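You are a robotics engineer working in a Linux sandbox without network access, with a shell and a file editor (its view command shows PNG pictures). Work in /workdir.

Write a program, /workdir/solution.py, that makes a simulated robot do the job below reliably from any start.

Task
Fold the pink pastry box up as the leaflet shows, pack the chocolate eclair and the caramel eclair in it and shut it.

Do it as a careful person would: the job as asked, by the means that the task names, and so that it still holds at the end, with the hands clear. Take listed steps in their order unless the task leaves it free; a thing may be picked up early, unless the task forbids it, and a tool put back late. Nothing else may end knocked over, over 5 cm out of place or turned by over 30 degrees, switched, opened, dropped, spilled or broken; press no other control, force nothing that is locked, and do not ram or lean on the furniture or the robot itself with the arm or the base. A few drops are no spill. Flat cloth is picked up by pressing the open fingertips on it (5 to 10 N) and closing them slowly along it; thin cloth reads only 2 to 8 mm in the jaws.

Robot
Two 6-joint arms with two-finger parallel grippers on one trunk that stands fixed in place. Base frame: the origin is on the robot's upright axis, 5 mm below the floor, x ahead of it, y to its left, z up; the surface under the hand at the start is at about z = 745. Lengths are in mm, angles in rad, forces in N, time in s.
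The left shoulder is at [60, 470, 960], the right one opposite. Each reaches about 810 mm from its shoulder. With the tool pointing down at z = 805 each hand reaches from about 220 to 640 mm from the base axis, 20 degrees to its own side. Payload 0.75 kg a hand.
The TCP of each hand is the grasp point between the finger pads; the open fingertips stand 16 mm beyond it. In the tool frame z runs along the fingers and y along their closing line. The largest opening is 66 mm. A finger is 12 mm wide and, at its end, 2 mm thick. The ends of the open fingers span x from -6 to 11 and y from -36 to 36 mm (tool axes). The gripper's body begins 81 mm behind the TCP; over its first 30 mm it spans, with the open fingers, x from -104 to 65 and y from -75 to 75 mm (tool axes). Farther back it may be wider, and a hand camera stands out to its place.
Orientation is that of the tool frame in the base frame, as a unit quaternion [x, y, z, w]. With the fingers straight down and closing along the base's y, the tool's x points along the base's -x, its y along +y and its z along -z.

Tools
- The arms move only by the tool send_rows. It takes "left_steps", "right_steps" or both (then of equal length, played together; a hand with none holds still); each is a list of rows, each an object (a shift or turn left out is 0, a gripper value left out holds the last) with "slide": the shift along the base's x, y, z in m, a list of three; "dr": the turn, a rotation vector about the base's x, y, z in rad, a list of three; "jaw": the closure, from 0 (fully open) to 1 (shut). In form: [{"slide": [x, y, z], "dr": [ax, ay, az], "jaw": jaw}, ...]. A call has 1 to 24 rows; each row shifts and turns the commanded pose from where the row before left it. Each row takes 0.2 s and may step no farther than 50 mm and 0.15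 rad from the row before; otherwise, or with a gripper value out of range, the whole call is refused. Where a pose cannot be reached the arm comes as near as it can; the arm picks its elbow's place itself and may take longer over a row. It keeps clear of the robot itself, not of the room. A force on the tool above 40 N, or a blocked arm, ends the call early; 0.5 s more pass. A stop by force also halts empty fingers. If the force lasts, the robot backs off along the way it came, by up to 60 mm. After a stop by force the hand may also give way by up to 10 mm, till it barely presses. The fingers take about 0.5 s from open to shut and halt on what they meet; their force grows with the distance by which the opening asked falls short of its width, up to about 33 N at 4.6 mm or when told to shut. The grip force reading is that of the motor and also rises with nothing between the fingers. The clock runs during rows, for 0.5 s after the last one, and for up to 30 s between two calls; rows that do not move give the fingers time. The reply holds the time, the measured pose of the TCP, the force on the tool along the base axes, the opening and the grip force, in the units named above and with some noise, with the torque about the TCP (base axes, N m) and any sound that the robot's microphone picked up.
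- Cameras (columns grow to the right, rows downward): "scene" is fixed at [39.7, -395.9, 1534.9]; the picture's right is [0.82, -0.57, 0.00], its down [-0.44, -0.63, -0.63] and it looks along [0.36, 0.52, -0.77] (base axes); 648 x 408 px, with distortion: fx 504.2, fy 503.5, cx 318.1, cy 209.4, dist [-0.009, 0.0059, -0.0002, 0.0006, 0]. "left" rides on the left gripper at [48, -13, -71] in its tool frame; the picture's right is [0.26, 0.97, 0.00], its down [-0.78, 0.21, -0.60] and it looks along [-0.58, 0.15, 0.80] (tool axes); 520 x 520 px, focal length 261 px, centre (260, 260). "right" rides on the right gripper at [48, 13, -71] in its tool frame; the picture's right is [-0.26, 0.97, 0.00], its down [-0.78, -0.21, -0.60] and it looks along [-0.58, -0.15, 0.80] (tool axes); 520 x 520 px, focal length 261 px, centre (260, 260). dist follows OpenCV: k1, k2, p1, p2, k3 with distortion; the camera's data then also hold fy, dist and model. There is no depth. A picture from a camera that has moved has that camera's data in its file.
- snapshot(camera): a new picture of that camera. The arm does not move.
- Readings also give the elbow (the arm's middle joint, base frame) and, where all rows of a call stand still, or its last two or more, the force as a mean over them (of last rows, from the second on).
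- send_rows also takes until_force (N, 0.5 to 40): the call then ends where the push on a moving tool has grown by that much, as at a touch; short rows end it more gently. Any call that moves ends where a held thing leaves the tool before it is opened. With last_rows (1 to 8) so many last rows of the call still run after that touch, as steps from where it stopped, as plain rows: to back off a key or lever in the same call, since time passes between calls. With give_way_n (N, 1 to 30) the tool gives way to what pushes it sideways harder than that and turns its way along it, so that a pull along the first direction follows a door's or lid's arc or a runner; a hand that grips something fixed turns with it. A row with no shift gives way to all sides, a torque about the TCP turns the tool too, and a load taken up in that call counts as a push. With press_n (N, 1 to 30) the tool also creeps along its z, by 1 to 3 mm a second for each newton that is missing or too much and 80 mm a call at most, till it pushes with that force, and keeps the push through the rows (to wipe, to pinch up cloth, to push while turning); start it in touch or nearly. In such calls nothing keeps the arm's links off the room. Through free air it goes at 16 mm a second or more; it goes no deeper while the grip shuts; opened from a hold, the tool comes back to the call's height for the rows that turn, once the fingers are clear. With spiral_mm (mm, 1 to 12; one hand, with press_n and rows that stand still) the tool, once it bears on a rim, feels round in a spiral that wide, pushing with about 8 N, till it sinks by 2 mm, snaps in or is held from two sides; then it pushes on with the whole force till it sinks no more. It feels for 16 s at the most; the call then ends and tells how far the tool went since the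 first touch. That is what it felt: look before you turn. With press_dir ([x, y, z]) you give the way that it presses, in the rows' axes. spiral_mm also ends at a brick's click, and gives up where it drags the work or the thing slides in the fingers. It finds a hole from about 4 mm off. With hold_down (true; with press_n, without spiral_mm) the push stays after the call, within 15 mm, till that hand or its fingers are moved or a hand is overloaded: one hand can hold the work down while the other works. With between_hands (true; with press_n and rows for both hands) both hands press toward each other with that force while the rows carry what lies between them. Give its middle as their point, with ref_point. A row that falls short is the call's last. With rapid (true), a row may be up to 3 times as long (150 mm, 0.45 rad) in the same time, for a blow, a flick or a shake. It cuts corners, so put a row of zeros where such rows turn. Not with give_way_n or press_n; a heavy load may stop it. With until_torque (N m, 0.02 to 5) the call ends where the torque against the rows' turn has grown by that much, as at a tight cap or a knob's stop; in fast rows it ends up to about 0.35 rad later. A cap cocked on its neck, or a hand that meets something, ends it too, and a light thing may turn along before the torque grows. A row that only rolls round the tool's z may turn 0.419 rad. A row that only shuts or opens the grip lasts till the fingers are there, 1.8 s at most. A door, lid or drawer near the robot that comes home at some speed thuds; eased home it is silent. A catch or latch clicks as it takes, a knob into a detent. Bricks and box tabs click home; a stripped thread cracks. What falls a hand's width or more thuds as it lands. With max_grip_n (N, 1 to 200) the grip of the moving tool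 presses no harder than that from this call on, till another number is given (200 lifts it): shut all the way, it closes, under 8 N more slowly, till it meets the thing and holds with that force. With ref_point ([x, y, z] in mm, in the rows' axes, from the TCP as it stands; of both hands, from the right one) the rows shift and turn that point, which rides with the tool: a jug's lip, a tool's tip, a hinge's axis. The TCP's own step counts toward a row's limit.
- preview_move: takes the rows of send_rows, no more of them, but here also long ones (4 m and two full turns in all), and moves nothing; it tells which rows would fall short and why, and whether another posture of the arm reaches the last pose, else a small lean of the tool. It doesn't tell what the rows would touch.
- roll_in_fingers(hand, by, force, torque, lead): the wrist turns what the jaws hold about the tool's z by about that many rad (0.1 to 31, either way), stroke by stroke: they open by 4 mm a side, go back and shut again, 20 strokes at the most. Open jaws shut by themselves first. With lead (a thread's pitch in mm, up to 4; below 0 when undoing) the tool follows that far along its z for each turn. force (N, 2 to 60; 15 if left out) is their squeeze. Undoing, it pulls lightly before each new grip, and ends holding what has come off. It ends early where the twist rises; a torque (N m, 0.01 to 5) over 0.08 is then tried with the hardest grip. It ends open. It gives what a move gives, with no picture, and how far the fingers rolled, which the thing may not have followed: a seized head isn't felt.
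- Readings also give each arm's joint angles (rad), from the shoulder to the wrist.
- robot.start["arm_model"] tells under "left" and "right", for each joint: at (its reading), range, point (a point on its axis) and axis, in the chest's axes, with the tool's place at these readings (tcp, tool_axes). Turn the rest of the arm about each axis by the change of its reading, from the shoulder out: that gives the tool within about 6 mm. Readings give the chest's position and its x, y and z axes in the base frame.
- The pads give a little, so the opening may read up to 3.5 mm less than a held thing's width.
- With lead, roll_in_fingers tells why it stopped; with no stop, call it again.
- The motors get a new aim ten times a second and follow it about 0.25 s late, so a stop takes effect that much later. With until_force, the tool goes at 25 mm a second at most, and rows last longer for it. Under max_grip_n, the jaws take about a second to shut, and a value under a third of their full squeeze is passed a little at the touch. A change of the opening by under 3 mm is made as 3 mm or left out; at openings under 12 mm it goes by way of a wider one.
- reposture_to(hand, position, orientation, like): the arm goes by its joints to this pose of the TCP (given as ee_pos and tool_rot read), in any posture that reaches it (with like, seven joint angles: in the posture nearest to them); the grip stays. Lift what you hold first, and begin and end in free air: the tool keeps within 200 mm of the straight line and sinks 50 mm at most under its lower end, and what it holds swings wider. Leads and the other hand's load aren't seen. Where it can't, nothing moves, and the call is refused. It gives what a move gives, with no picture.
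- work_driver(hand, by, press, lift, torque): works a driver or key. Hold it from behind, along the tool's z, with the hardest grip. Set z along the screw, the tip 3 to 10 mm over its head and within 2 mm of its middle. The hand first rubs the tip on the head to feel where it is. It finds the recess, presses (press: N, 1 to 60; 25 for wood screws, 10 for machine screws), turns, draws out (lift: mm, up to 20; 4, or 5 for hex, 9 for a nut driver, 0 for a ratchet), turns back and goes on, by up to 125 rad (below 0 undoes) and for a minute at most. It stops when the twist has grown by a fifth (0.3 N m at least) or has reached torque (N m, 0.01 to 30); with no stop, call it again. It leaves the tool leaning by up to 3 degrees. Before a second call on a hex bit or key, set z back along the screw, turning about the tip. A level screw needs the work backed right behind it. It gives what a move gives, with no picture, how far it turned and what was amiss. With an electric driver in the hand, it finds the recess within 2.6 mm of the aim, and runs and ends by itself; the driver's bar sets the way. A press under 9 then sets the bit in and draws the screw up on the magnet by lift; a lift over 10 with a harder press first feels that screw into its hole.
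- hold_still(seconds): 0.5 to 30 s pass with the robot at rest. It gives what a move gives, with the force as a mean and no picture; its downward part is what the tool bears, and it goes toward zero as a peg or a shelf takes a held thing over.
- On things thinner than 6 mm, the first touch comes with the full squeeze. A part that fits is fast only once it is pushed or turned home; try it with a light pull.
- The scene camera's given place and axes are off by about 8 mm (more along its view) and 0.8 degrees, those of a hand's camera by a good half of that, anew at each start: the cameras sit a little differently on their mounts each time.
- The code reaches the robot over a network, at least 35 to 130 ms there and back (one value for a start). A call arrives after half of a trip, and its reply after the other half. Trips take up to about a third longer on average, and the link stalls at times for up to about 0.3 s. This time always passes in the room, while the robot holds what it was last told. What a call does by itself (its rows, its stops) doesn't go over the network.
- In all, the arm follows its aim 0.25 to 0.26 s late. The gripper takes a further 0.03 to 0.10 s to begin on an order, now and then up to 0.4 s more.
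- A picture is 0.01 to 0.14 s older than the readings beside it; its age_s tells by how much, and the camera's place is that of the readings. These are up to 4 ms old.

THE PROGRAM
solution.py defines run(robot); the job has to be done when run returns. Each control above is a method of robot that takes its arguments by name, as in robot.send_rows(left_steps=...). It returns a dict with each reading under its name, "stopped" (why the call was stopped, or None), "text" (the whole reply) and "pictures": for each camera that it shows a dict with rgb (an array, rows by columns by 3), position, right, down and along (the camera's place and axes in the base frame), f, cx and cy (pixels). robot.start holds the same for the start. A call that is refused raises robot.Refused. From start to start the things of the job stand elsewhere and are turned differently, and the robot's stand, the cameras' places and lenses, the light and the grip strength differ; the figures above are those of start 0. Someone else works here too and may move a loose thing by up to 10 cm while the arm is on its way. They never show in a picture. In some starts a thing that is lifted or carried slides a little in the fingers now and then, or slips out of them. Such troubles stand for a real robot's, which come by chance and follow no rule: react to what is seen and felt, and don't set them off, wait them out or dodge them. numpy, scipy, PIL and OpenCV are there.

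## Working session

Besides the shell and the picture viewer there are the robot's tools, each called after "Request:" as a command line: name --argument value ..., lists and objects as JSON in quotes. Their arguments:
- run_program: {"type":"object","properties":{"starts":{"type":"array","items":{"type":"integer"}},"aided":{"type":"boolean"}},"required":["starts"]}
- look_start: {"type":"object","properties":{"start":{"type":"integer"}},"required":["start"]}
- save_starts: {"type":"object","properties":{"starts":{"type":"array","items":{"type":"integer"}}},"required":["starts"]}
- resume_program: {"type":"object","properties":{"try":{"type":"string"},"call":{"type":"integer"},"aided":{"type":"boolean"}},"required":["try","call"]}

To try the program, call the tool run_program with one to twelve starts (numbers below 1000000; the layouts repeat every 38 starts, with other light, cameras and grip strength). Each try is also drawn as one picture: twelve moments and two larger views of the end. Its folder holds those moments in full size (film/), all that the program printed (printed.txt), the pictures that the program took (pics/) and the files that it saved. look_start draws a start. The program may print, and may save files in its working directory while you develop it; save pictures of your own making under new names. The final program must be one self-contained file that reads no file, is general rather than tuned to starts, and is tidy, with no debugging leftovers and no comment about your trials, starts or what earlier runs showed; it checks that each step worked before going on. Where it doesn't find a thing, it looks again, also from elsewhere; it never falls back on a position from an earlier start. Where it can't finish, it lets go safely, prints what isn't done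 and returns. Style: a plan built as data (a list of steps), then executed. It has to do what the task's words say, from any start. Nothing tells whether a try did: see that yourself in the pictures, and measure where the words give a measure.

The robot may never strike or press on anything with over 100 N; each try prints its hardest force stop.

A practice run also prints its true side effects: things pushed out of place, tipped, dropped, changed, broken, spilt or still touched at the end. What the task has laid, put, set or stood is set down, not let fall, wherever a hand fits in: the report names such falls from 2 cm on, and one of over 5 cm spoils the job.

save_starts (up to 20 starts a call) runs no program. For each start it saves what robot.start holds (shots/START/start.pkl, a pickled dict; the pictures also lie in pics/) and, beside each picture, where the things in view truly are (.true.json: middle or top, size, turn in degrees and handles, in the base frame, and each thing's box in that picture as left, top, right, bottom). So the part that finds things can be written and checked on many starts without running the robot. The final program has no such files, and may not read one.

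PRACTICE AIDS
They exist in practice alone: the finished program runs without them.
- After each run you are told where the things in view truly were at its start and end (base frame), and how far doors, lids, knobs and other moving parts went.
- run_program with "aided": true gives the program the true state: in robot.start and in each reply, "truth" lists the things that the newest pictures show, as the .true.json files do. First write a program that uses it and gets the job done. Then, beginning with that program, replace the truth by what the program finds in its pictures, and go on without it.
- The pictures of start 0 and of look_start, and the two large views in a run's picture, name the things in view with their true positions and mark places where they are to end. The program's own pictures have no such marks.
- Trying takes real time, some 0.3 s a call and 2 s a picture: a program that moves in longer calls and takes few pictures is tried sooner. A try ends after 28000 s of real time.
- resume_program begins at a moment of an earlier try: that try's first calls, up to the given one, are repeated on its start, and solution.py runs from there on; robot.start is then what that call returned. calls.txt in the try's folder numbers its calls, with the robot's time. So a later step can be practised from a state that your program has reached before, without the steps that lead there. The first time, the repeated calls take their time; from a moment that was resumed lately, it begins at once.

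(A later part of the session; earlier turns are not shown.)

```bash
cd /workdir && cat src/f_bench.py src/g_hands.py
```

```text
# ---------------------------------------------------------------- the work bench

MIDDLE = vec(400, 80, 745)
VANTAGES = (((0, 8, 0, 150), (-35, 35, 60, 110), (-10, 45, 140, 150), (10, 35, -80, 110), (10, 25, -140, 80), (60, 15, -40, 170)),
            ((0, 12, -70, 110), (-30, 55, -100, 130), (10, 45, -150, 110), (-40, 30, 10, 90), (10, 40, 80, 90), (-25, 50, 140, 130)))
LOOKOUTS = ((0, 20, -70, 150), (0, 8, 0, 190), (-20, 45, 140, 190))


class Bench:
    """What is known about the table, the box and the robot's own errors, and the looks that keep it up to date."""

    def __init__(self, robot):
        self.robot = robot
        self.rig = Rig(robot)
        self.place = pose(MIDDLE)
        self.angles = dict.fromkeys(NAMES[1:], 0.0)
        self.scene = given_pose(robot.start["pictures"]["scene"])
        self.surveys = []
        self.shots = []
        self.doubts = {}
        self.sighting = None
        self.table = None
        self.tray = None
        self.eclairs = {}

    @property
    def height(self):
        return self.place[2, 3]

    def shoot(self, camera):
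        """A picture with the readings that belong to it."""
        picture = self.robot.snapshot(camera=camera)["pictures"][camera]
        return camera, picture, {hand: (self.rig.joints(hand), self.rig.gap(hand)) for hand in HANDS}

    def develop(self, shot):
        camera, picture, readings = shot
        parts = [(STAND, np.eye(4))]
        for hand, (q, gap) in readings.items():
            own = hand_parts(hand, self.rig.arms[hand].tip(q), gap)
            parts += own[:2] if hand == camera else own + limb_parts(hand, q)
        return View(picture, self.rig.arms[camera].camera(readings[camera][0]) if camera in HANDS else self.scene, parts)

    def view(self, camera):
        return self.develop(self.shoot(camera))

    def obstacles(self, hand):
        other = OTHER[hand]
        points = [box_points(self.place, self.angles), points_of(hand_parts(other, self.rig.goal(other), self.rig.gap(other)))]
        points += [apply(T, sheet(ECLAIR, 12) + (0, 0, ECLAIR[2] / 2)) for T in self.eclairs.values()]
        if self.table:
            points += [self.table.fence(self.height), apply(self.tray, sheet(TRAY, 20) + (0, 0, TRAY[2]))]
        return np.vstack(points)

    def travel(self, hand, T, gap=OPEN, later=()):
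        self.rig.travel(hand, self.rig.posture(hand, T, later), gap, self.obstacles(hand), self.height)

    def peer(self, hand, target, turn, tilt, roll, distance):
        """Points a hand's camera at a target between the open fingers, from farther back or above where it has to."""
        heading, arm, obstacles = heading_to(hand, target), self.rig.arms[hand], self.obstacles(hand)
        for back in range(0, 300, 20):
            for lean in (tilt, tilt / 2):
                R = rolled_tool(heading + turn * SIDE[hand], lean, roll * SIDE[hand])
                sight = R @ unit(TIP[:3, 3] - arm.mount[:3, 3] + (20, 0, 0))
                tip = target - distance * sight - back * vec(cos(heading), sin(heading), -0.3)
                T = pose(tip, rot(0.7 * np.cross(sight, unit(target - tip))) @ R)
                if any(q[2] < 2.6 and self.rig.clearance(hand, q, OPEN, obstacles, self.height) > 25 for q in arm.postures(T, 0.1)):
                    self.travel(hand, T)
                    return True
        return False

    def sight_blank(self, view, reach, turn):
        """The flat blank as one camera sees it, or None."""
        play = (15, 0.012 if view.T is self.scene else 0.06)
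        sighting = Sighting([view], scan_box([view], self.place, {}, reach, turn), {}, (1e-3, 1e-3, 1e-5), {}, play)
        return sighting if sighting.share() > 0.75 and sighting.matched.sum() > 60 else None

    def find_blank(self):
        for target in MIDDLE + vec((0, 0, 0), (0, 170, 0), (0, -170, 0)):
            for hand in sorted(HANDS, key=lambda hand: self.rig.tip(hand)[1, 3] * SIDE[hand]):
                self.stand_by(hand, target)
            found = [s for s in (self.sight_blank(self.view(camera), 300, np.pi) for camera in ("scene", *HANDS)) if s]
            if found:
                seen = max(found, key=lambda s: s.matched.sum()).seen_at[0]
                self.place = pose((*seen[:2, 3], self.height), rot_z(yaw_of(seen)))
                return
        raise Failure("the flat box is not to be seen")

    def stand_by(self, hand, target=MIDDLE):
        tip = vec(320, 40 + 250 * SIDE[hand], 990)
        T = pose(tip, axes_from(target - tip - (0, 0, 500), shoulder(hand) - tip))
        if np.abs(difference(T, self.rig.goal(hand)) * WEIGHTS).max() > 1:
            self.travel(hand, T)

    def survey(self, vantages):
        """Shows the flat blank to both hands' cameras from several sides, and calibrates the arms and cameras by it."""
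        shots = []
        for hand in HANDS:
            own = [self.shoot(hand) for vantage in vantages if self.peer(hand, apply(self.place, (0, 45, 0)), *vantage)]
            self.stand_by(hand)
            shots += own + [self.shoot(hand)]
            if not self.surveys:
                self.rig.arms[hand].mount = finger_mount(hand, [picture for _, picture, _ in own])
        shots.append(self.shoot("scene"))
        self.calibrate(self.measure(shots))
        survey = self.calibrate(self.measure(shots))
        if any(sum(record[0] == hand for record in survey[1]) < 3 for hand in HANDS):
            raise Failure("the views of the flat box disagree")
        self.surveys.append(survey)
        self.shots = shots

    def measure(self, shots):
        """For each shot that shows the blank: the camera, the readings, the blank's pose in that camera and its weight."""
        records = []
        for shot in shots:
            view = self.develop(shot)
            sighting = self.sight_blank(view, 60, 0.16)
            if sighting:
                doubt = sighting.covariance[3:, 3:] + np.diag(np.repeat((0.3, 0.0015), 3)**2)
                records.append((shot[0], shot[2], inv(view.T) @ sighting.seen_at[0], np.linalg.cholesky(np.linalg.inv(doubt)).T))
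        return records

    def calibrate(self, records):
        """Fits the joints' offsets, the arms' footing and the blank's places to all surveys so far."""
        surveys = self.surveys + [(self.place, [record for record in records if record[0] in HANDS])]
        limits = np.tile(vec(0.02, 0.008, 0.008, 0.04, 0.025, 0.025, 3, 3, 3, 0.008, 0.008, 0.008), 2)

        def misses(x):
            for arm, own in zip(self.rig.arms.values(), x[:24].reshape(2, 12)):
                arm.offsets, arm.base = own[:6], pose(shoulder(arm.hand)) @ nudge(own[6:]) @ pose(-shoulder(arm.hand))
            out = [x[:24] / limits]
            for (place, seen), shift in zip(surveys, x[25:].reshape(-1, 3)):
                self.place = slid(pose((*place[:2, 3], x[24]), place[:3, :3]), *shift)
                out += [weight @ difference(inv(self.rig.arms[hand].camera(readings[hand][0]) @ M) @ self.place, np.eye(4))
                        for hand, readings, M, weight in seen]
            return np.concatenate(out)

        start = np.r_[np.zeros(24), self.height, np.zeros(3 * len(surveys))]
        fit = least_squares(misses, least_squares(misses, start, x_scale="jac").x, loss="soft_l1", x_scale="jac", max_nfev=25)
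        errors = np.linalg.norm(misses(fit.x)[24:].reshape(-1, 6), axis=1)
        for camera, _, M, _ in records:
            if camera == "scene":
                self.scene = self.place @ inv(M)
        return self.place, [record for error, record in zip(errors[::-1], surveys[-1][1][::-1]) if error < 6]

    def expect(self, doubt, angles):
        """Takes note of where creases should have come to rest, give or take so many degrees."""
        self.angles.update(angles)
        self.doubts.update(dict.fromkeys(angles, doubt))

    def glance(self, spread=4):
        """Updates the box's place and creases from what the cameras see now; tells whether they saw it well."""
        views = [self.view(camera) for camera in (*HANDS, "scene")]
        seen = Sighting(views, self.place, self.angles, (spread, spread, spread / 100), self.doubts)
        if seen.share() < 0.75:
            moved = Sighting(views, scan_box(views, self.place, self.angles, 120, 0.7), self.angles, (6, 6, 0.06), self.doubts)
            seen = max(seen, moved, key=Sighting.share)
        if seen.share() < 0.55 or max(seen.errors["x"], seen.errors["y"], 100 * seen.errors["turn"]) > 1.5:
            return False
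        self.sighting, self.place, self.angles = seen, seen.place, seen.angles
        self.doubts = {name: np.hypot(seen.errors[name], 4) for name in self.doubts}
        return True

    def look(self, *hands, spread=4, anew=False):
        """Looks at the box from where the hands are and then, or at once if anew, from vantages of the named hands in turn."""
        if not anew and self.glance(spread):
            return
        for vantage in LOOKOUTS:
            for hand in hands:
                if OTHER[hand] in hands:
                    self.stand_by(OTHER[hand])
                if self.peer(hand, apply(self.place, (0, 20, 40)), *vantage) and self.glance(spread):
                    return
            self.doubts = {name: max(doubt, 20) for name, doubt in self.doubts.items()}
        raise Failure("the box does not look as it should")

    def look_at_tray(self):
        """Finds the tray from above, about where it was last seen."""
        for reach, roll in ((50, 0), (50, -60), (120, -60), (120, 0), (50, 60)):
            self.peer(RIGHT, self.tray[:3, 3], 0, 10, roll, 230)
            self.shots.append(self.shoot(RIGHT))
            view, before = self.develop(self.shots[-1]), self.tray
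            found = find_tray([view], before, reach)
            if found is not None:
                self.tray = found
                if np.linalg.norm(difference(found, before)[:3]) < 25:
                    seen = {kind: find_eclair([view], kind, found @ pose((0, 0, TRAY_FLOOR + ECLAIR[2] / 2)), 60) for kind in KINDS}
                    self.eclairs = {kind: T for kind, T in seen.items() if T is not None}
                    return
        raise Failure("the tray is not to be seen")

    def locate_eclair(self, kind):
        """Looks for an eclair all over the table."""
        middle = pose((430, -150, self.height + TRAY_FLOOR + ECLAIR[2] / 2))
        for aside in ((0, 0, 0), (-60, -180, 0), (60, 150, 0), (-120, 0, 0), (120, -100, 0)):
            self.peer(RIGHT, middle[:3, 3] + aside, 0, 8, 0, 240)
            self.shots += [self.shoot(RIGHT), self.shoot("scene")]
            for shot in self.shots[-2:]:
                found = find_eclair([self.develop(shot)], kind, middle, 300)
                if found is not None:
                    return found
        raise Failure(f"the {kind} eclair is not to be seen")

    def map_table(self):
        """Finds the tray under the eclairs, the table's edges and the leaflet."""
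        self.tray = pose((*self.locate_eclair("caramel")[:2, 3], self.height))
        self.look_at_tray()
        for target, roll in (((420, -250), -90), ((330, -380), 0), ((480, -380), -90)):
            if self.peer(RIGHT, vec(*target, self.height), 0, 10, roll, 230):
                self.shots.append(self.shoot(RIGHT))
        self.table = Table((self.develop(shot) for shot in self.shots), self.height,
                           [box_points(self.place, {}), apply(self.tray, sheet(TRAY, 8))])


# ---------------------------------------------------------------- holding and carrying

UP = vec(0, 0, 1)
FRONTWARD = vec(0, -1, 0)
LID_HELD = -10


def at(p, R, gap=None, force=(0, 0, 0)):
    return Key(pose(p, R), gap, force)


def finger_at(p, R, toward, gap, force=(0, 0, 0)):
    """The key that puts at p the one fingertip that lies toward a direction."""
    return at(p - R[:, 1] * np.sign(R[:, 1] @ toward) * gap / 2, R, gap, force)


def inward(hand, tilt, camera_side):
    """Tool axes that lean from a hand's own side toward the middle of the box."""
    return tool(90 - 90 * SIDE[hand], tilt, camera_side)


def resting_on(x, y, z, R):
    """The pose at which the shut fingers just touch a level face."""
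    return pose((x, y, z - points_of(hand_parts(LEFT, pose(R=R), 0)[:2])[:, 2].min()), R)


def touching(name, angles, spot, R, gap=0, finger=0):
    """The pose at which a finger (-1 or 1; 0 for both) touches a panel's outer face near a spot of the flat blank."""
    frame, panel = folded(angles)[name], PANELS[name]
    start, card = apply(frame, (*spot, 0)) - R[:, 1] * finger * gap / 2, apply(frame, panel.points - UP * CARD / 2)
    near, far = -3, 40
    for _ in range(9):
        middle = (near + far) / 2
        parts = [part for part, side in zip(hand_parts(LEFT, pose(start - frame[:3, 2] * middle, R), gap), (-1, 1)) if side != -finger]
        points = np.minimum(apply(inv(frame), points_of(parts)), (np.inf, np.inf, CARD / 2))
        near, far = (middle, far) if min(distance_to(parts, card).min(), panel.solid.distance(points).min()) < 0 else (near, middle)
    return pose(start - frame[:3, 2] * far, R)


class Hands(Bench):
    """Moves given in the box frame, and the ways in which one hand steadies the box for the other."""

    def __init__(self, robot):
        super().__init__(robot)
        self.holding = dict.fromkeys(HANDS)

    def frame(self, name, **angles):
        return folded({**self.angles, **angles})[name]

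    def here(self, hand):
        return inv(self.place) @ self.rig.goal(hand)

    def reach(self, hand, T, gap=OPEN, later=()):
        """Takes a hand to a pose by a clear way, in a posture that suits the keys that come later."""
        self.travel(hand, self.place @ T, gap, [self.place @ key.T for key in later])

    def together(self, tracks, speed=60, rows=1):
        self.rig.trace({hand: [Key(self.place @ key.T, key.gap, self.place[:3, :3] @ key.force) for key in keys]
                        for hand, keys in tracks.items()}, speed, rows)

    def go(self, hand, *keys, speed=60, rows=1):
        """Moves one hand. If the other one pins the box down, it braces against this one's push."""
        tracks, other = {hand: keys}, OTHER[hand]
        if self.holding[other] == "down":
            tracks[other] = [Key(self.here(other), None, (-0.6 * key.force[0], -0.6 * key.force[1], self.rig.force[other][2])) for key in keys]
        self.together(tracks, speed, rows)

    def shift(self, hand, by=(0, 0, 0), gap=None, force=(0, 0, 0), speed=60, rows=1):
        self.go(hand, Key(pose(by) @ self.here(hand), gap, force), speed=speed, rows=rows)

    def draw_back(self, hand, by):
        self.shift(hand, -by * self.here(hand)[:3, 2], speed=80)

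    def sinking(self, hand):
        """How much higher the fingertips rest than they were told to."""
        return self.rig.tip(hand)[2, 3] - self.rig.goal(hand)[2, 3]

    def check_grip(self, hand, what, plies=1):
        self.rig.wait(0.4)
        if not 2.6 * plies - 1.9 < self.rig.gap(hand) < 3 * plies + 5:
            raise Failure(f"the {hand} hand has no hold of the {what} (opening {self.rig.gap(hand):.1f})")

    def pin_down(self, hand, x, y, R, newtons=16):
        self.let_go(hand)
        T = resting_on(x, y, CARD, R)
        self.reach(hand, pose(15 * UP) @ T, 0)
        self.go(hand, Key(T), Key(T, None, -newtons * UP), speed=40)
        self.holding[hand] = "down"

    def hold_front(self, hand, aside):
        """Pinches the upright front wall from above and leans on it."""
        if self.holding[hand] != "front":
            self.let_go(hand)
            lean = rot((np.radians(90 - self.angles["front"]), 0, 0))
            T = pose(apply(self.frame("front"), (-SIDE[hand] * aside, -82, CARD / 2)), lean @ inward(hand, 45, UP))
            self.reach(hand, pose(45 * lean[:, 2]) @ T, 24, [Key(T)])
            self.go(hand, Key(T), Key(T, 0))
            self.holding[hand] = "front"
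            self.check_grip(hand, "front wall")
            self.go(hand, at((-SIDE[hand] * aside, -51.5, 32), inward(hand, 45, UP)))
            self.shift(hand, force=-7 * UP, rows=2)

    def lid_grip(self, hand, x, before=CARD, behind=0.0, force=0, **angles):
        """The key of a hand that reaches round the lid from its side, its fingertips so far before and behind the outer face."""
        s = -SIDE[hand]
        T = self.frame("lid", **angles) @ pose((s * x, 163, (before - behind) / 2), axes_from((-s * sin(68), -cos(68), 0), (0, 1, 0)))
        return Key(T, before + behind if before > CARD else 0, (-s * force, 0, 0))

    def hold_lid(self, hand):
        """Pinches the upright lid from the side. A wing that is folded up already is squeezed flat onto the lid."""
        if self.holding[hand] in ("lid", "wing"):
            return
        self.let_go(hand)
        if self.angles[hand + " wing"] < 45:
            self.reach(hand, self.lid_grip(hand, 135).T, 40, [self.lid_grip(hand, 50)])
            self.go(hand, Key(self.lid_grip(hand, 50).T), self.lid_grip(hand, 50))
            self.holding[hand] = "lid"
            self.check_grip(hand, "lid")
        else:
            def pushing(angle, force):
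                x = 73.5 + 33 * cos(angle) + 1.5 * sin(angle)
                return self.lid_grip(hand, x, 1.5 + 33 * sin(angle) - 1.5 * cos(angle), np.interp(x, (45, 60), (2, 13)), force)

            self.reach(hand, self.lid_grip(hand, 115, 38, 10).T, 48, [self.lid_grip(hand, 41), self.lid_grip(hand, 41, lid=5)])
            self.go(hand, self.lid_grip(hand, 95, 36, 13))
            self.holding[hand] = "wing"
            self.go(hand, *(pushing(angle, 3) for angle in range(70, 131, 15)), pushing(145, 2), pushing(160, 0), self.lid_grip(hand, 41), speed=40)
            self.expect(4, {hand + " wing": 172})
            self.check_grip(hand, "folded wing", 2)
        self.go(hand, Key(self.frame("lid", lid=LID_HELD) @ inv(self.frame("lid")) @ self.here(hand), None, -2 * UP))
        self.expect(6, {"lid": LID_HELD})

    def let_go(self, hand):
        held, self.holding[hand] = self.holding[hand], None
        T = self.here(hand)
        if held == "down":
            self.go(hand, Key(T), Key(pose(25 * UP) @ T))
        elif held == "front":
            self.go(hand, Key(T), Key(T, 24))
            self.shift(hand, 45 * UP)
            self.doubts["front"] = 12
        elif held == "lid":
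            self.shift(hand, gap=32)
            self.go(hand, Key(self.lid_grip(hand, 135).T))
        elif held == "wing":
            self.go(hand, *(self.lid_grip(hand, *station) for station in ((43, 15, 3), (48, 32, 5), (55, 54, 12), (110, 54, 12))), speed=50)
            self.expect(12, {hand + " wing": 100})

    def carry(self, hand, place):
        """Slides the box by what the hand holds of it."""
        T, force = self.here(hand), self.rig.force[hand]
        if np.abs(difference(place, self.place) * WEIGHTS).max() > 6:
            self.go(hand, Key(T))
            self.place = place
            self.go(hand, Key(T), Key(T, None, force), speed=50)

    def withdraw(self):
        """Lets go of everything and takes both hands out of the box's way."""
        for hand in sorted(HANDS, key=lambda hand: bool(self.holding[hand])):
            if not self.holding[hand]:
                self.shift(hand, gap=max(self.rig.gap(hand), 24) if self.rig.gap(hand) > 1 else None)
                self.shift(hand, 25 * UP - 45 * self.here(hand)[:3, 2], speed=50)
            self.let_go(hand)
        for hand in HANDS:
            self.rig.grip(hand, self.rig.opening[hand], 200)
            self.stand_by(hand)
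```

```bash
cd /workdir && cat src/h_arrange.py src/j_pack.py src/k_plan.py
```

```text
# ---------------------------------------------------------------- making room

def outline(*names):
    return EDGE_POINTS[np.isin(EDGE_PANEL, [NAMES.index(name) for name in names])][::6] * (1, 1, 0)


Stage = namedtuple("Stage", "footprint overhead stations")
Stage.__doc__ = "What a stage of the job needs free on the table and above it, and the places (x, y, degrees) that suit both arms."
STAGES = {
    "flat": Stage(outline(*NAMES), vec((-190, 225, 0), (-110, 225, 0)),
                  ((345, 60, -82), (335, 88, -82), (360, 85, -89), (318, 60, -80), (355, 20, -82), (320, 20, -80), (320, -20, -80))),
    "walls": Stage(np.vstack([outline(*(name for name in NAMES if "lid" not in lineage(name))), block((240,), (-60, -20, 20), (0,))]),
                   block((-170, 0, 170), (135,), (0,)),
                   ((395, 50, -90), (395, 95, -92), (400, 135, -94), (395, 0, -88), (378, 50, -90), (378, 0, -90))),
    "packing": Stage(sheet((200, 140), 20), block((-120, 120), (110,), (0,)), ((360, 0, -90), (345, 20, -90))),
    "wings": Stage(sheet((200, 140), 20), block((-120, 120), (150,), (0,)), ((352, 0, -90),)),
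    "lid": Stage(sheet((200, 140), 20), block((-120, 120), (150,), (0,)), ((380, 0, -91), (392, 25, -98))),
}
BALANCE = vec(0, 40, 0)


def off_tray(tray, points):
    return (np.abs(apply(inv(tray), points)[..., :2]) - TRAY[0] / 2).max(-1)


def shortfall(room, needed):
    return np.maximum(needed - room, 0).max(-1)


class Arranger(Hands):
    """Finds places at which both arms can work on the box, and slides the tray and the blank accordingly."""

    def __init__(self, robot):
        super().__init__(robot)
        self.places = {}
        self.tray_moved = np.zeros(3)

    def choose_places(self):
        """Chooses the box's place for each stage; gives the shift of the tray that makes room for them all."""
        shifts = block(np.arange(-160, 161, 10), np.arange(-260, 101, 10), (0,))
        rim, middles = apply(self.tray, sheet(TRAY, 45)) + shifts[:, None], self.tray[:3, 3] + shifts
        blank, length = apply(self.place, STAGES["flat"].footprint), np.linalg.norm(shifts, axis=1)
        cost = length + 80 * (length > 0) + 20 * (
            shortfall(self.table.inside(rim), -8) + shortfall(self.table.clear(rim), 10)
            + np.max([shortfall(off_tray(self.tray, blank - part * shifts[:, None]), 8 * part) for part in (0.3, 0.6, 1)], 0)
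            + np.maximum(np.linalg.norm((middles - shoulder(RIGHT))[:, :2], axis=1) - 535, 0) + np.maximum(300 - middles[:, 0], 0))
        options = {}
        for name, stage in STAGES.items():
            places = [pose((x, y, self.height), rot_z(np.radians(yaw))) for x, y, yaw in stage.stations]
            options[name] = places, np.array([12 * rank + 20 * (
                shortfall(off_tray(self.tray, apply(T, stage.footprint) - shifts[:, None]), 15)
                + 2 * shortfall(self.table.clear(apply(T, np.vstack([stage.footprint, stage.overhead]))), 8)
                + shortfall(self.table.inside(apply(T, sheet((130, 70), 200))), 0)) for rank, T in enumerate(places)])
            cost += options[name][1].min(0)
        self.places = {name: places[costs[:, cost.argmin()].argmin()] for name, (places, costs) in options.items()}
        return shifts[cost.argmin()]

    def can_reach(self, hand, T, gap):
        """Whether a hand gets to a pose with its body clear of the robot's stand and of the leaflet."""
        body = hand_parts(hand, T, gap)[2:]
        return (any(0.55 < q[2] < 2.75 for q in self.rig.arms[hand].postures(T, 0.15)) and STAND.distance(points_of(body)).min() > 10
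                and distance_to(body, self.table.fence(self.height)).min(initial=99) > 10)

    def slide_tray(self, by):
        """Pinches the tray's rim where the fingers stay farthest from the eclairs, and slides it."""
        eclairs = np.vstack([np.zeros((1, 3))] + [apply(T, sheet(ECLAIR, 8)) for T in self.eclairs.values()])
        grips = []
        for quarter, along, tilt, camera in block(range(4), (0, -30, 30), (5, 20, 35, -12), (-1, 1)):
            T = self.tray @ pose(R=rot_z(quarter * np.pi / 2)) @ pose((TRAY[int(quarter) % 2] / 2 - 1, along, 5), tool(180, tilt, (0, camera, 0)))
            room = min(distance_to(hand_parts(RIGHT, T, 26), eclairs).min(), 14)
            grips.append((abs(tilt - 12) + abs(along) / 3 - 5 * room + 10 * T[:3, 0] @ unit(T[:3, 3] - shoulder(RIGHT)), T))
        grip = next((T for _, T in sorted(grips, key=lambda grip: grip[0])
                     if self.can_reach(RIGHT, T, 26) and self.can_reach(RIGHT, pose(by) @ T, 26)), None)
        if grip is None:
            raise Failure("the tray's rim is out of reach")
        end = pose(by) @ grip
        self.travel(RIGHT, pose(45 * UP) @ grip, 26, [grip, end])
        self.rig.trace({RIGHT: [Key(pose(10 * UP) @ grip), Key(grip, None, -2 * UP), Key(grip, 0, -UP)]}, 30)
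        self.check_grip(RIGHT, "tray")
        self.rig.trace({RIGHT: [Key(end, None, -UP)]}, 50)
        self.rig.trace({RIGHT: [Key(end, 20), Key(pose(45 * UP) @ end)]}, 50)
        self.tray = pose(by) @ self.tray

    def move_tray(self, wanted):
        """Slides the tray by what wanted() asks for, until that is next to nothing."""
        for _ in range(3):
            by, before = wanted(), self.tray[:3, 3]
            if np.linalg.norm(by) < 15:
                return
            self.slide_tray(by)
            self.look_at_tray()
            self.tray_moved += self.tray[:3, 3] - before
        raise Failure("the tray does not follow the hand")

    def make_room(self):
        self.look_at_tray()
        self.move_tray(self.choose_places)

    def return_tray(self):
        if np.linalg.norm(self.tray_moved) > 15:
            self.look_at_tray()
            self.clear_way()
            self.move_tray(lambda: -self.tray_moved)

    def clear_way(self):
        """Pushes the shut box along until it is out of the tray's way home."""
        way, R = [pose(-part * self.tray_moved) @ self.tray for part in (0.5, 1)], inward(RIGHT, 40, -UP)
        for _ in range(5):
            need = next((d for d in range(0, 250, 10)
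                         if all(off_tray(T, apply(self.place, sheet((170, 110), 15) - (d, 0, 0))).min() > 10 for T in way)), 250)
            if not need:
                return
            stroke = min(need + 10, 90)
            self.reach(RIGHT, pose((100, 0, 70), R), 60)
            self.go(RIGHT, *(at((x, 0, z), R) for x, z in ((100, 22), (88 - stroke, 22), (105 - stroke, 25), (105 - stroke, 80))), speed=40)
            self.place = self.place @ pose((-stroke, 0, 0))
            self.look(*HANDS, spread=10, anew=True)
        raise Failure("the box stays in the tray's way")

    def next_stop(self, goal):
        """The end of one stroke on the blank's cheapest way to a place, round the tray and the leaflet."""
        shape, steps, home = (21, 33, 36), vec(20, 20, np.pi / 18), (7, 12, 0)
        origin = goal @ pose(BALANCE)
        points = STAGES["flat"].footprint[::2] - BALANCE
        shifts = block(np.arange(shape[0]) - home[0], np.arange(shape[1]) - home[1], (0,)) * 20
        cost = np.zeros(shape)
        for k in range(shape[2]):
            moved = apply(slid(origin, 0, 0, k * steps[2]), points) + shifts[:, None]
            cost[..., k] = (shortfall(off_tray(self.tray, moved), 15) + shortfall(self.table.clear(moved), 15) + shortfall(moved[..., 0], 160) / 4
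                            + shortfall(self.table.inside(moved.mean(1, keepdims=True)), 70)).reshape(shape[:2]) / 3
        moves = block(*[(-1, 0, 1)] * 3).astype(int)
        lengths, to_go = np.linalg.norm(moves, axis=1), np.full(shape, 1e6)
        for _ in range(50):
            to_go = grey_erosion(to_go, structure=-lengths.reshape(3, 3, 3), mode="wrap") + cost
            to_go[home], to_go[[0, -1]], to_go[:, [0, -1]] = 0, 1e6, 1e6
        cell = (difference(self.place @ pose(BALANCE), origin)[[0, 1, 5]] / steps).round().astype(int) + home
        for _ in range(3):
            cell += moves[(to_go[tuple(((cell + moves) % shape).T)] + 0.99 * lengths).argmin()]
        return slid(origin, *(cell - home) * steps) @ pose(-BALANCE)

    def footholds(self, hand, stop):
        """Spots well inside the blank on which a hand can press all along a stroke, each with the tool's axes."""
        for spot in [(x, 0, 0) for x in range(-150, 151, 50)] + [(0, y, 0) for y in (-50, 60, 110, 160, 200)]:
            ends = [apply(T, spot) for T in (self.place, stop)]
            for tilt, turn in ((30, 0), (42, 0), (15, 0), (25, -50), (5, 0)):
                R = rolled_tool(heading_to(hand, np.mean(ends, 0)) + turn * SIDE[hand], tilt, 0)
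                if all(self.table.inside(p[None])[0] > 15 and self.can_reach(hand, pose(p + 5 * UP, R), 0) for p in ends):
                    yield vec(*spot), R
                    break

    def slide_blank(self):
        """Drags the flat blank under pressing fingertips: two of them steer it, one only draws it nearer."""
        for _ in range(16):
            off = difference(self.places["flat"], self.place)
            if np.linalg.norm(off[:2]) < 9 and abs(off[5]) < 0.045:
                return
            stop = self.next_stop(self.places["flat"])
            holds = {hand: list(self.footholds(hand, stop)) for hand in HANDS}
            choices = [(200 + np.linalg.norm(hold[0] - BALANCE), {hand: hold}) for hand in HANDS for hold in holds[hand]]
            choices += [(np.linalg.norm((a[0] + b[0]) / 2 - BALANCE) - min(np.linalg.norm(a[0] - b[0]), 220), {LEFT: a, RIGHT: b})
                        for a in holds[LEFT] for b in holds[RIGHT] if min(T[1, :3] @ (a[0] - b[0]) for T in (self.place, stop)) > 90]
            way = [blend(self.place, stop, t) for t in (0, 0.4, 0.8, 1.15)]
            for _, choice in sorted(choices, key=lambda c: c[0]):
                tracks = {hand: [resting_on(*apply(T, spot + CARD * UP), R) for T in way] for hand, (spot, R) in choice.items()}
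                if len(tracks) == 1 or all(hands_apart(*(hand_parts(hand, tracks[hand][i], 0) for hand in HANDS)) > 25 for i in (0, -1)):
                    break
            else:
                raise Failure("the flat box is out of reach")
            for hand in HANDS:
                self.stand_by(hand)
            for hand, poses in tracks.items():
                self.travel(hand, pose(15 * UP) @ poses[0], 0, poses)
            self.rig.trace({hand: [Key(poses[0]), *(Key(T, None, -6 * UP) for T in poses), Key(poses[-1]), Key(pose(30 * UP) @ poses[-1])]
                            for hand, poses in tracks.items()}, 50)
            self.rig.trace({hand: [Key(poses[-1] @ pose((0, 0, -120)), OPEN)] for hand, poses in tracks.items()}, 120)
            self.place = stop
            self.look(*HANDS, spread=15)
        raise Failure("the flat box does not follow the hands")


# ---------------------------------------------------------------- packing

GENTLE = 4
PICK = pose((0, 0, 9 - ECLAIR[2] / 2), axes_from(-UP, (1, 0, 0)))


class Packer(Folder):
    """Takes the eclairs from the tray to the box."""

    def eclair_grip(self, kind):
        """The fingertips' pose round an eclair, with the camera on the shoulder's side."""
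        T = self.eclairs[kind]
        return slid(T, 0, 0, np.pi * (T[:3, 0] @ (shoulder(RIGHT) - T[:3, 3]) < 0)) @ PICK

    def hover(self, kind):
        """Brings the open hand over an eclair, until a look from there shows it where it was expected."""
        for _ in range(5):
            if kind not in self.eclairs:
                self.eclairs[kind] = self.locate_eclair(kind)
            self.travel(RIGHT, pose(65 * UP) @ self.eclair_grip(kind))
            before = self.eclairs.pop(kind)
            found = find_eclair([self.view(RIGHT)], kind, before, 50)
            if found is not None:
                self.eclairs[kind] = found
                if np.linalg.norm(difference(found, before)[:3]) < 8 and abs(found[:3, 0] @ before[:3, 1]) < 0.15:
                    return
        raise Failure(f"the {kind} eclair cannot be made out")

    def carry_eclair(self, kind, *poses, speed):
        self.rig.trace({RIGHT: [Key(T) for T in poses]}, speed)
        if not 22 < self.rig.gap(RIGHT) < 42:
            self.holding[RIGHT] = None
            raise Failure(f"the {kind} eclair is not in the fingers")

    def pack(self, kind, y, lean, above):
        """Lays an eclair across the floor at y; the hand leans toward the front by so many degrees to clear the lid."""
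        if np.abs(difference(self.place, self.places["packing"]) * WEIGHTS).max() > 15:
            self.stand_by(RIGHT)
            self.hold_front(LEFT, 15)
            self.carry(LEFT, self.places["packing"])
        self.let_go(LEFT)
        self.look(RIGHT, LEFT, spread=8, anew=True)
        self.hover(kind)
        grip = self.eclair_grip(kind)
        self.rig.trace({RIGHT: [Key(pose(35 * UP) @ grip, 56), Key(grip)]}, 50)
        self.rig.grip(RIGHT, 0, GENTLE)
        self.rig.wait(0.6)
        del self.eclairs[kind]
        self.carry_eclair(kind, pose(35 * UP) @ grip, speed=60)
        laid = self.place @ pose((0, y, CARD + ECLAIR[2] / 2))
        end = self.place @ pose((0, y, CARD + 9 + above), rot((np.radians(lean), 0, 0)) @ PICK[:3, :3])
        over, near = end @ pose((0, 0, -70)), end @ pose((0, 0, -20))
        beside = self.place @ pose((150, -20, 80), PICK[:3, :3])
        self.carry_eclair(kind, beside, self.place @ pose((0, -20, 80), PICK[:3, :3]), over, speed=120)
        self.carry_eclair(kind, near, speed=50)
        self.carry_eclair(kind, end, speed=25)
        self.rig.grip(RIGHT, self.rig.gap(RIGHT) + 6, GENTLE)
        self.rig.wait(0.6)
        self.rig.trace({RIGHT: [Key(near), Key(over), Key(self.place @ pose((0, -15, 95), PICK[:3, :3]))]}, 50)
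        self.rig.grip(RIGHT, OPEN, 200)
        if find_eclair([self.view(RIGHT)], kind, laid, 24) is None:
            raise Failure(f"the {kind} eclair does not lie in the box")


# ---------------------------------------------------------------- the plan

Step = namedtuple("Step", "name action arguments", defaults=((),))
ATTEMPTS = 3
PLAN = [
    Step("find the flat box", Packer.find_blank),
    Step("calibrate the arms on it", Packer.survey, (VANTAGES[0],)),
    Step("find the tray and the free part of the table", Packer.map_table),
    Step("make room between the arms", Packer.make_room),
    Step("slide the flat box between the arms", Packer.slide_blank),
    Step("calibrate the arms there", Packer.survey, (VANTAGES[1],)),
    Step("fold up the back wall", Packer.raise_back),
    Step("fold up the front wall", Packer.raise_front),
    Step("fold in the right back ear", Packer.fold_ear, (RIGHT, "back")),
    Step("fold in the right front ear", Packer.fold_ear, (RIGHT, "front")),
    Step("fold in the left front ear", Packer.fold_ear, (LEFT, "front")),
    Step("fold in the left back ear", Packer.fold_ear, (LEFT, "back")),
    Step("set the back wall upright", Packer.straighten_back, (LEFT,)),
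    Step("fold and lock the left side", Packer.fold_side, (LEFT,)),
    Step("fold and lock the right side", Packer.fold_side, (RIGHT,)),
    Step("pack the chocolate eclair", Packer.pack, ("chocolate", 26, 20, 5)),
    Step("pack the caramel eclair", Packer.pack, ("caramel", -12, 0, 4)),
    Step("fold the lid's left wing", Packer.fold_wing, (LEFT,)),
    Step("fold the lid's right wing", Packer.fold_wing, (RIGHT,)),
    Step("fold the tuck flap", Packer.fold_flap),
    Step("lower the lid", Packer.swing_lid),
    Step("press the lid shut", Packer.press_lid),
    Step("put the tray back", Packer.return_tray),
    Step("take the hands away", Packer.withdraw),
]


def attempt(packer, action, *arguments):
    """Runs an action, which checks its own result; gives what went wrong, or None."""
    try:
        action(packer, *arguments)
    except (Failure, packer.robot.Refused) as trouble:
        return trouble


def recover(packer):
    """Takes the hands off after a mishap and finds out how the box stands now."""
    return [attempt(packer, Packer.withdraw), packer.table and attempt(packer, Packer.look, *HANDS)]


def run(robot):
    packer = Packer(robot)
    for number, step in enumerate(PLAN):
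        for _ in range(ATTEMPTS):
            trouble = attempt(packer, step.action, *step.arguments)
            if trouble is None:
                break
            print(f"Could not {step.name}: {trouble}.")
            recover(packer)
        else:
            print("Not done: " + "; ".join(step.name for step in PLAN[number:]) + ".")
            return
```

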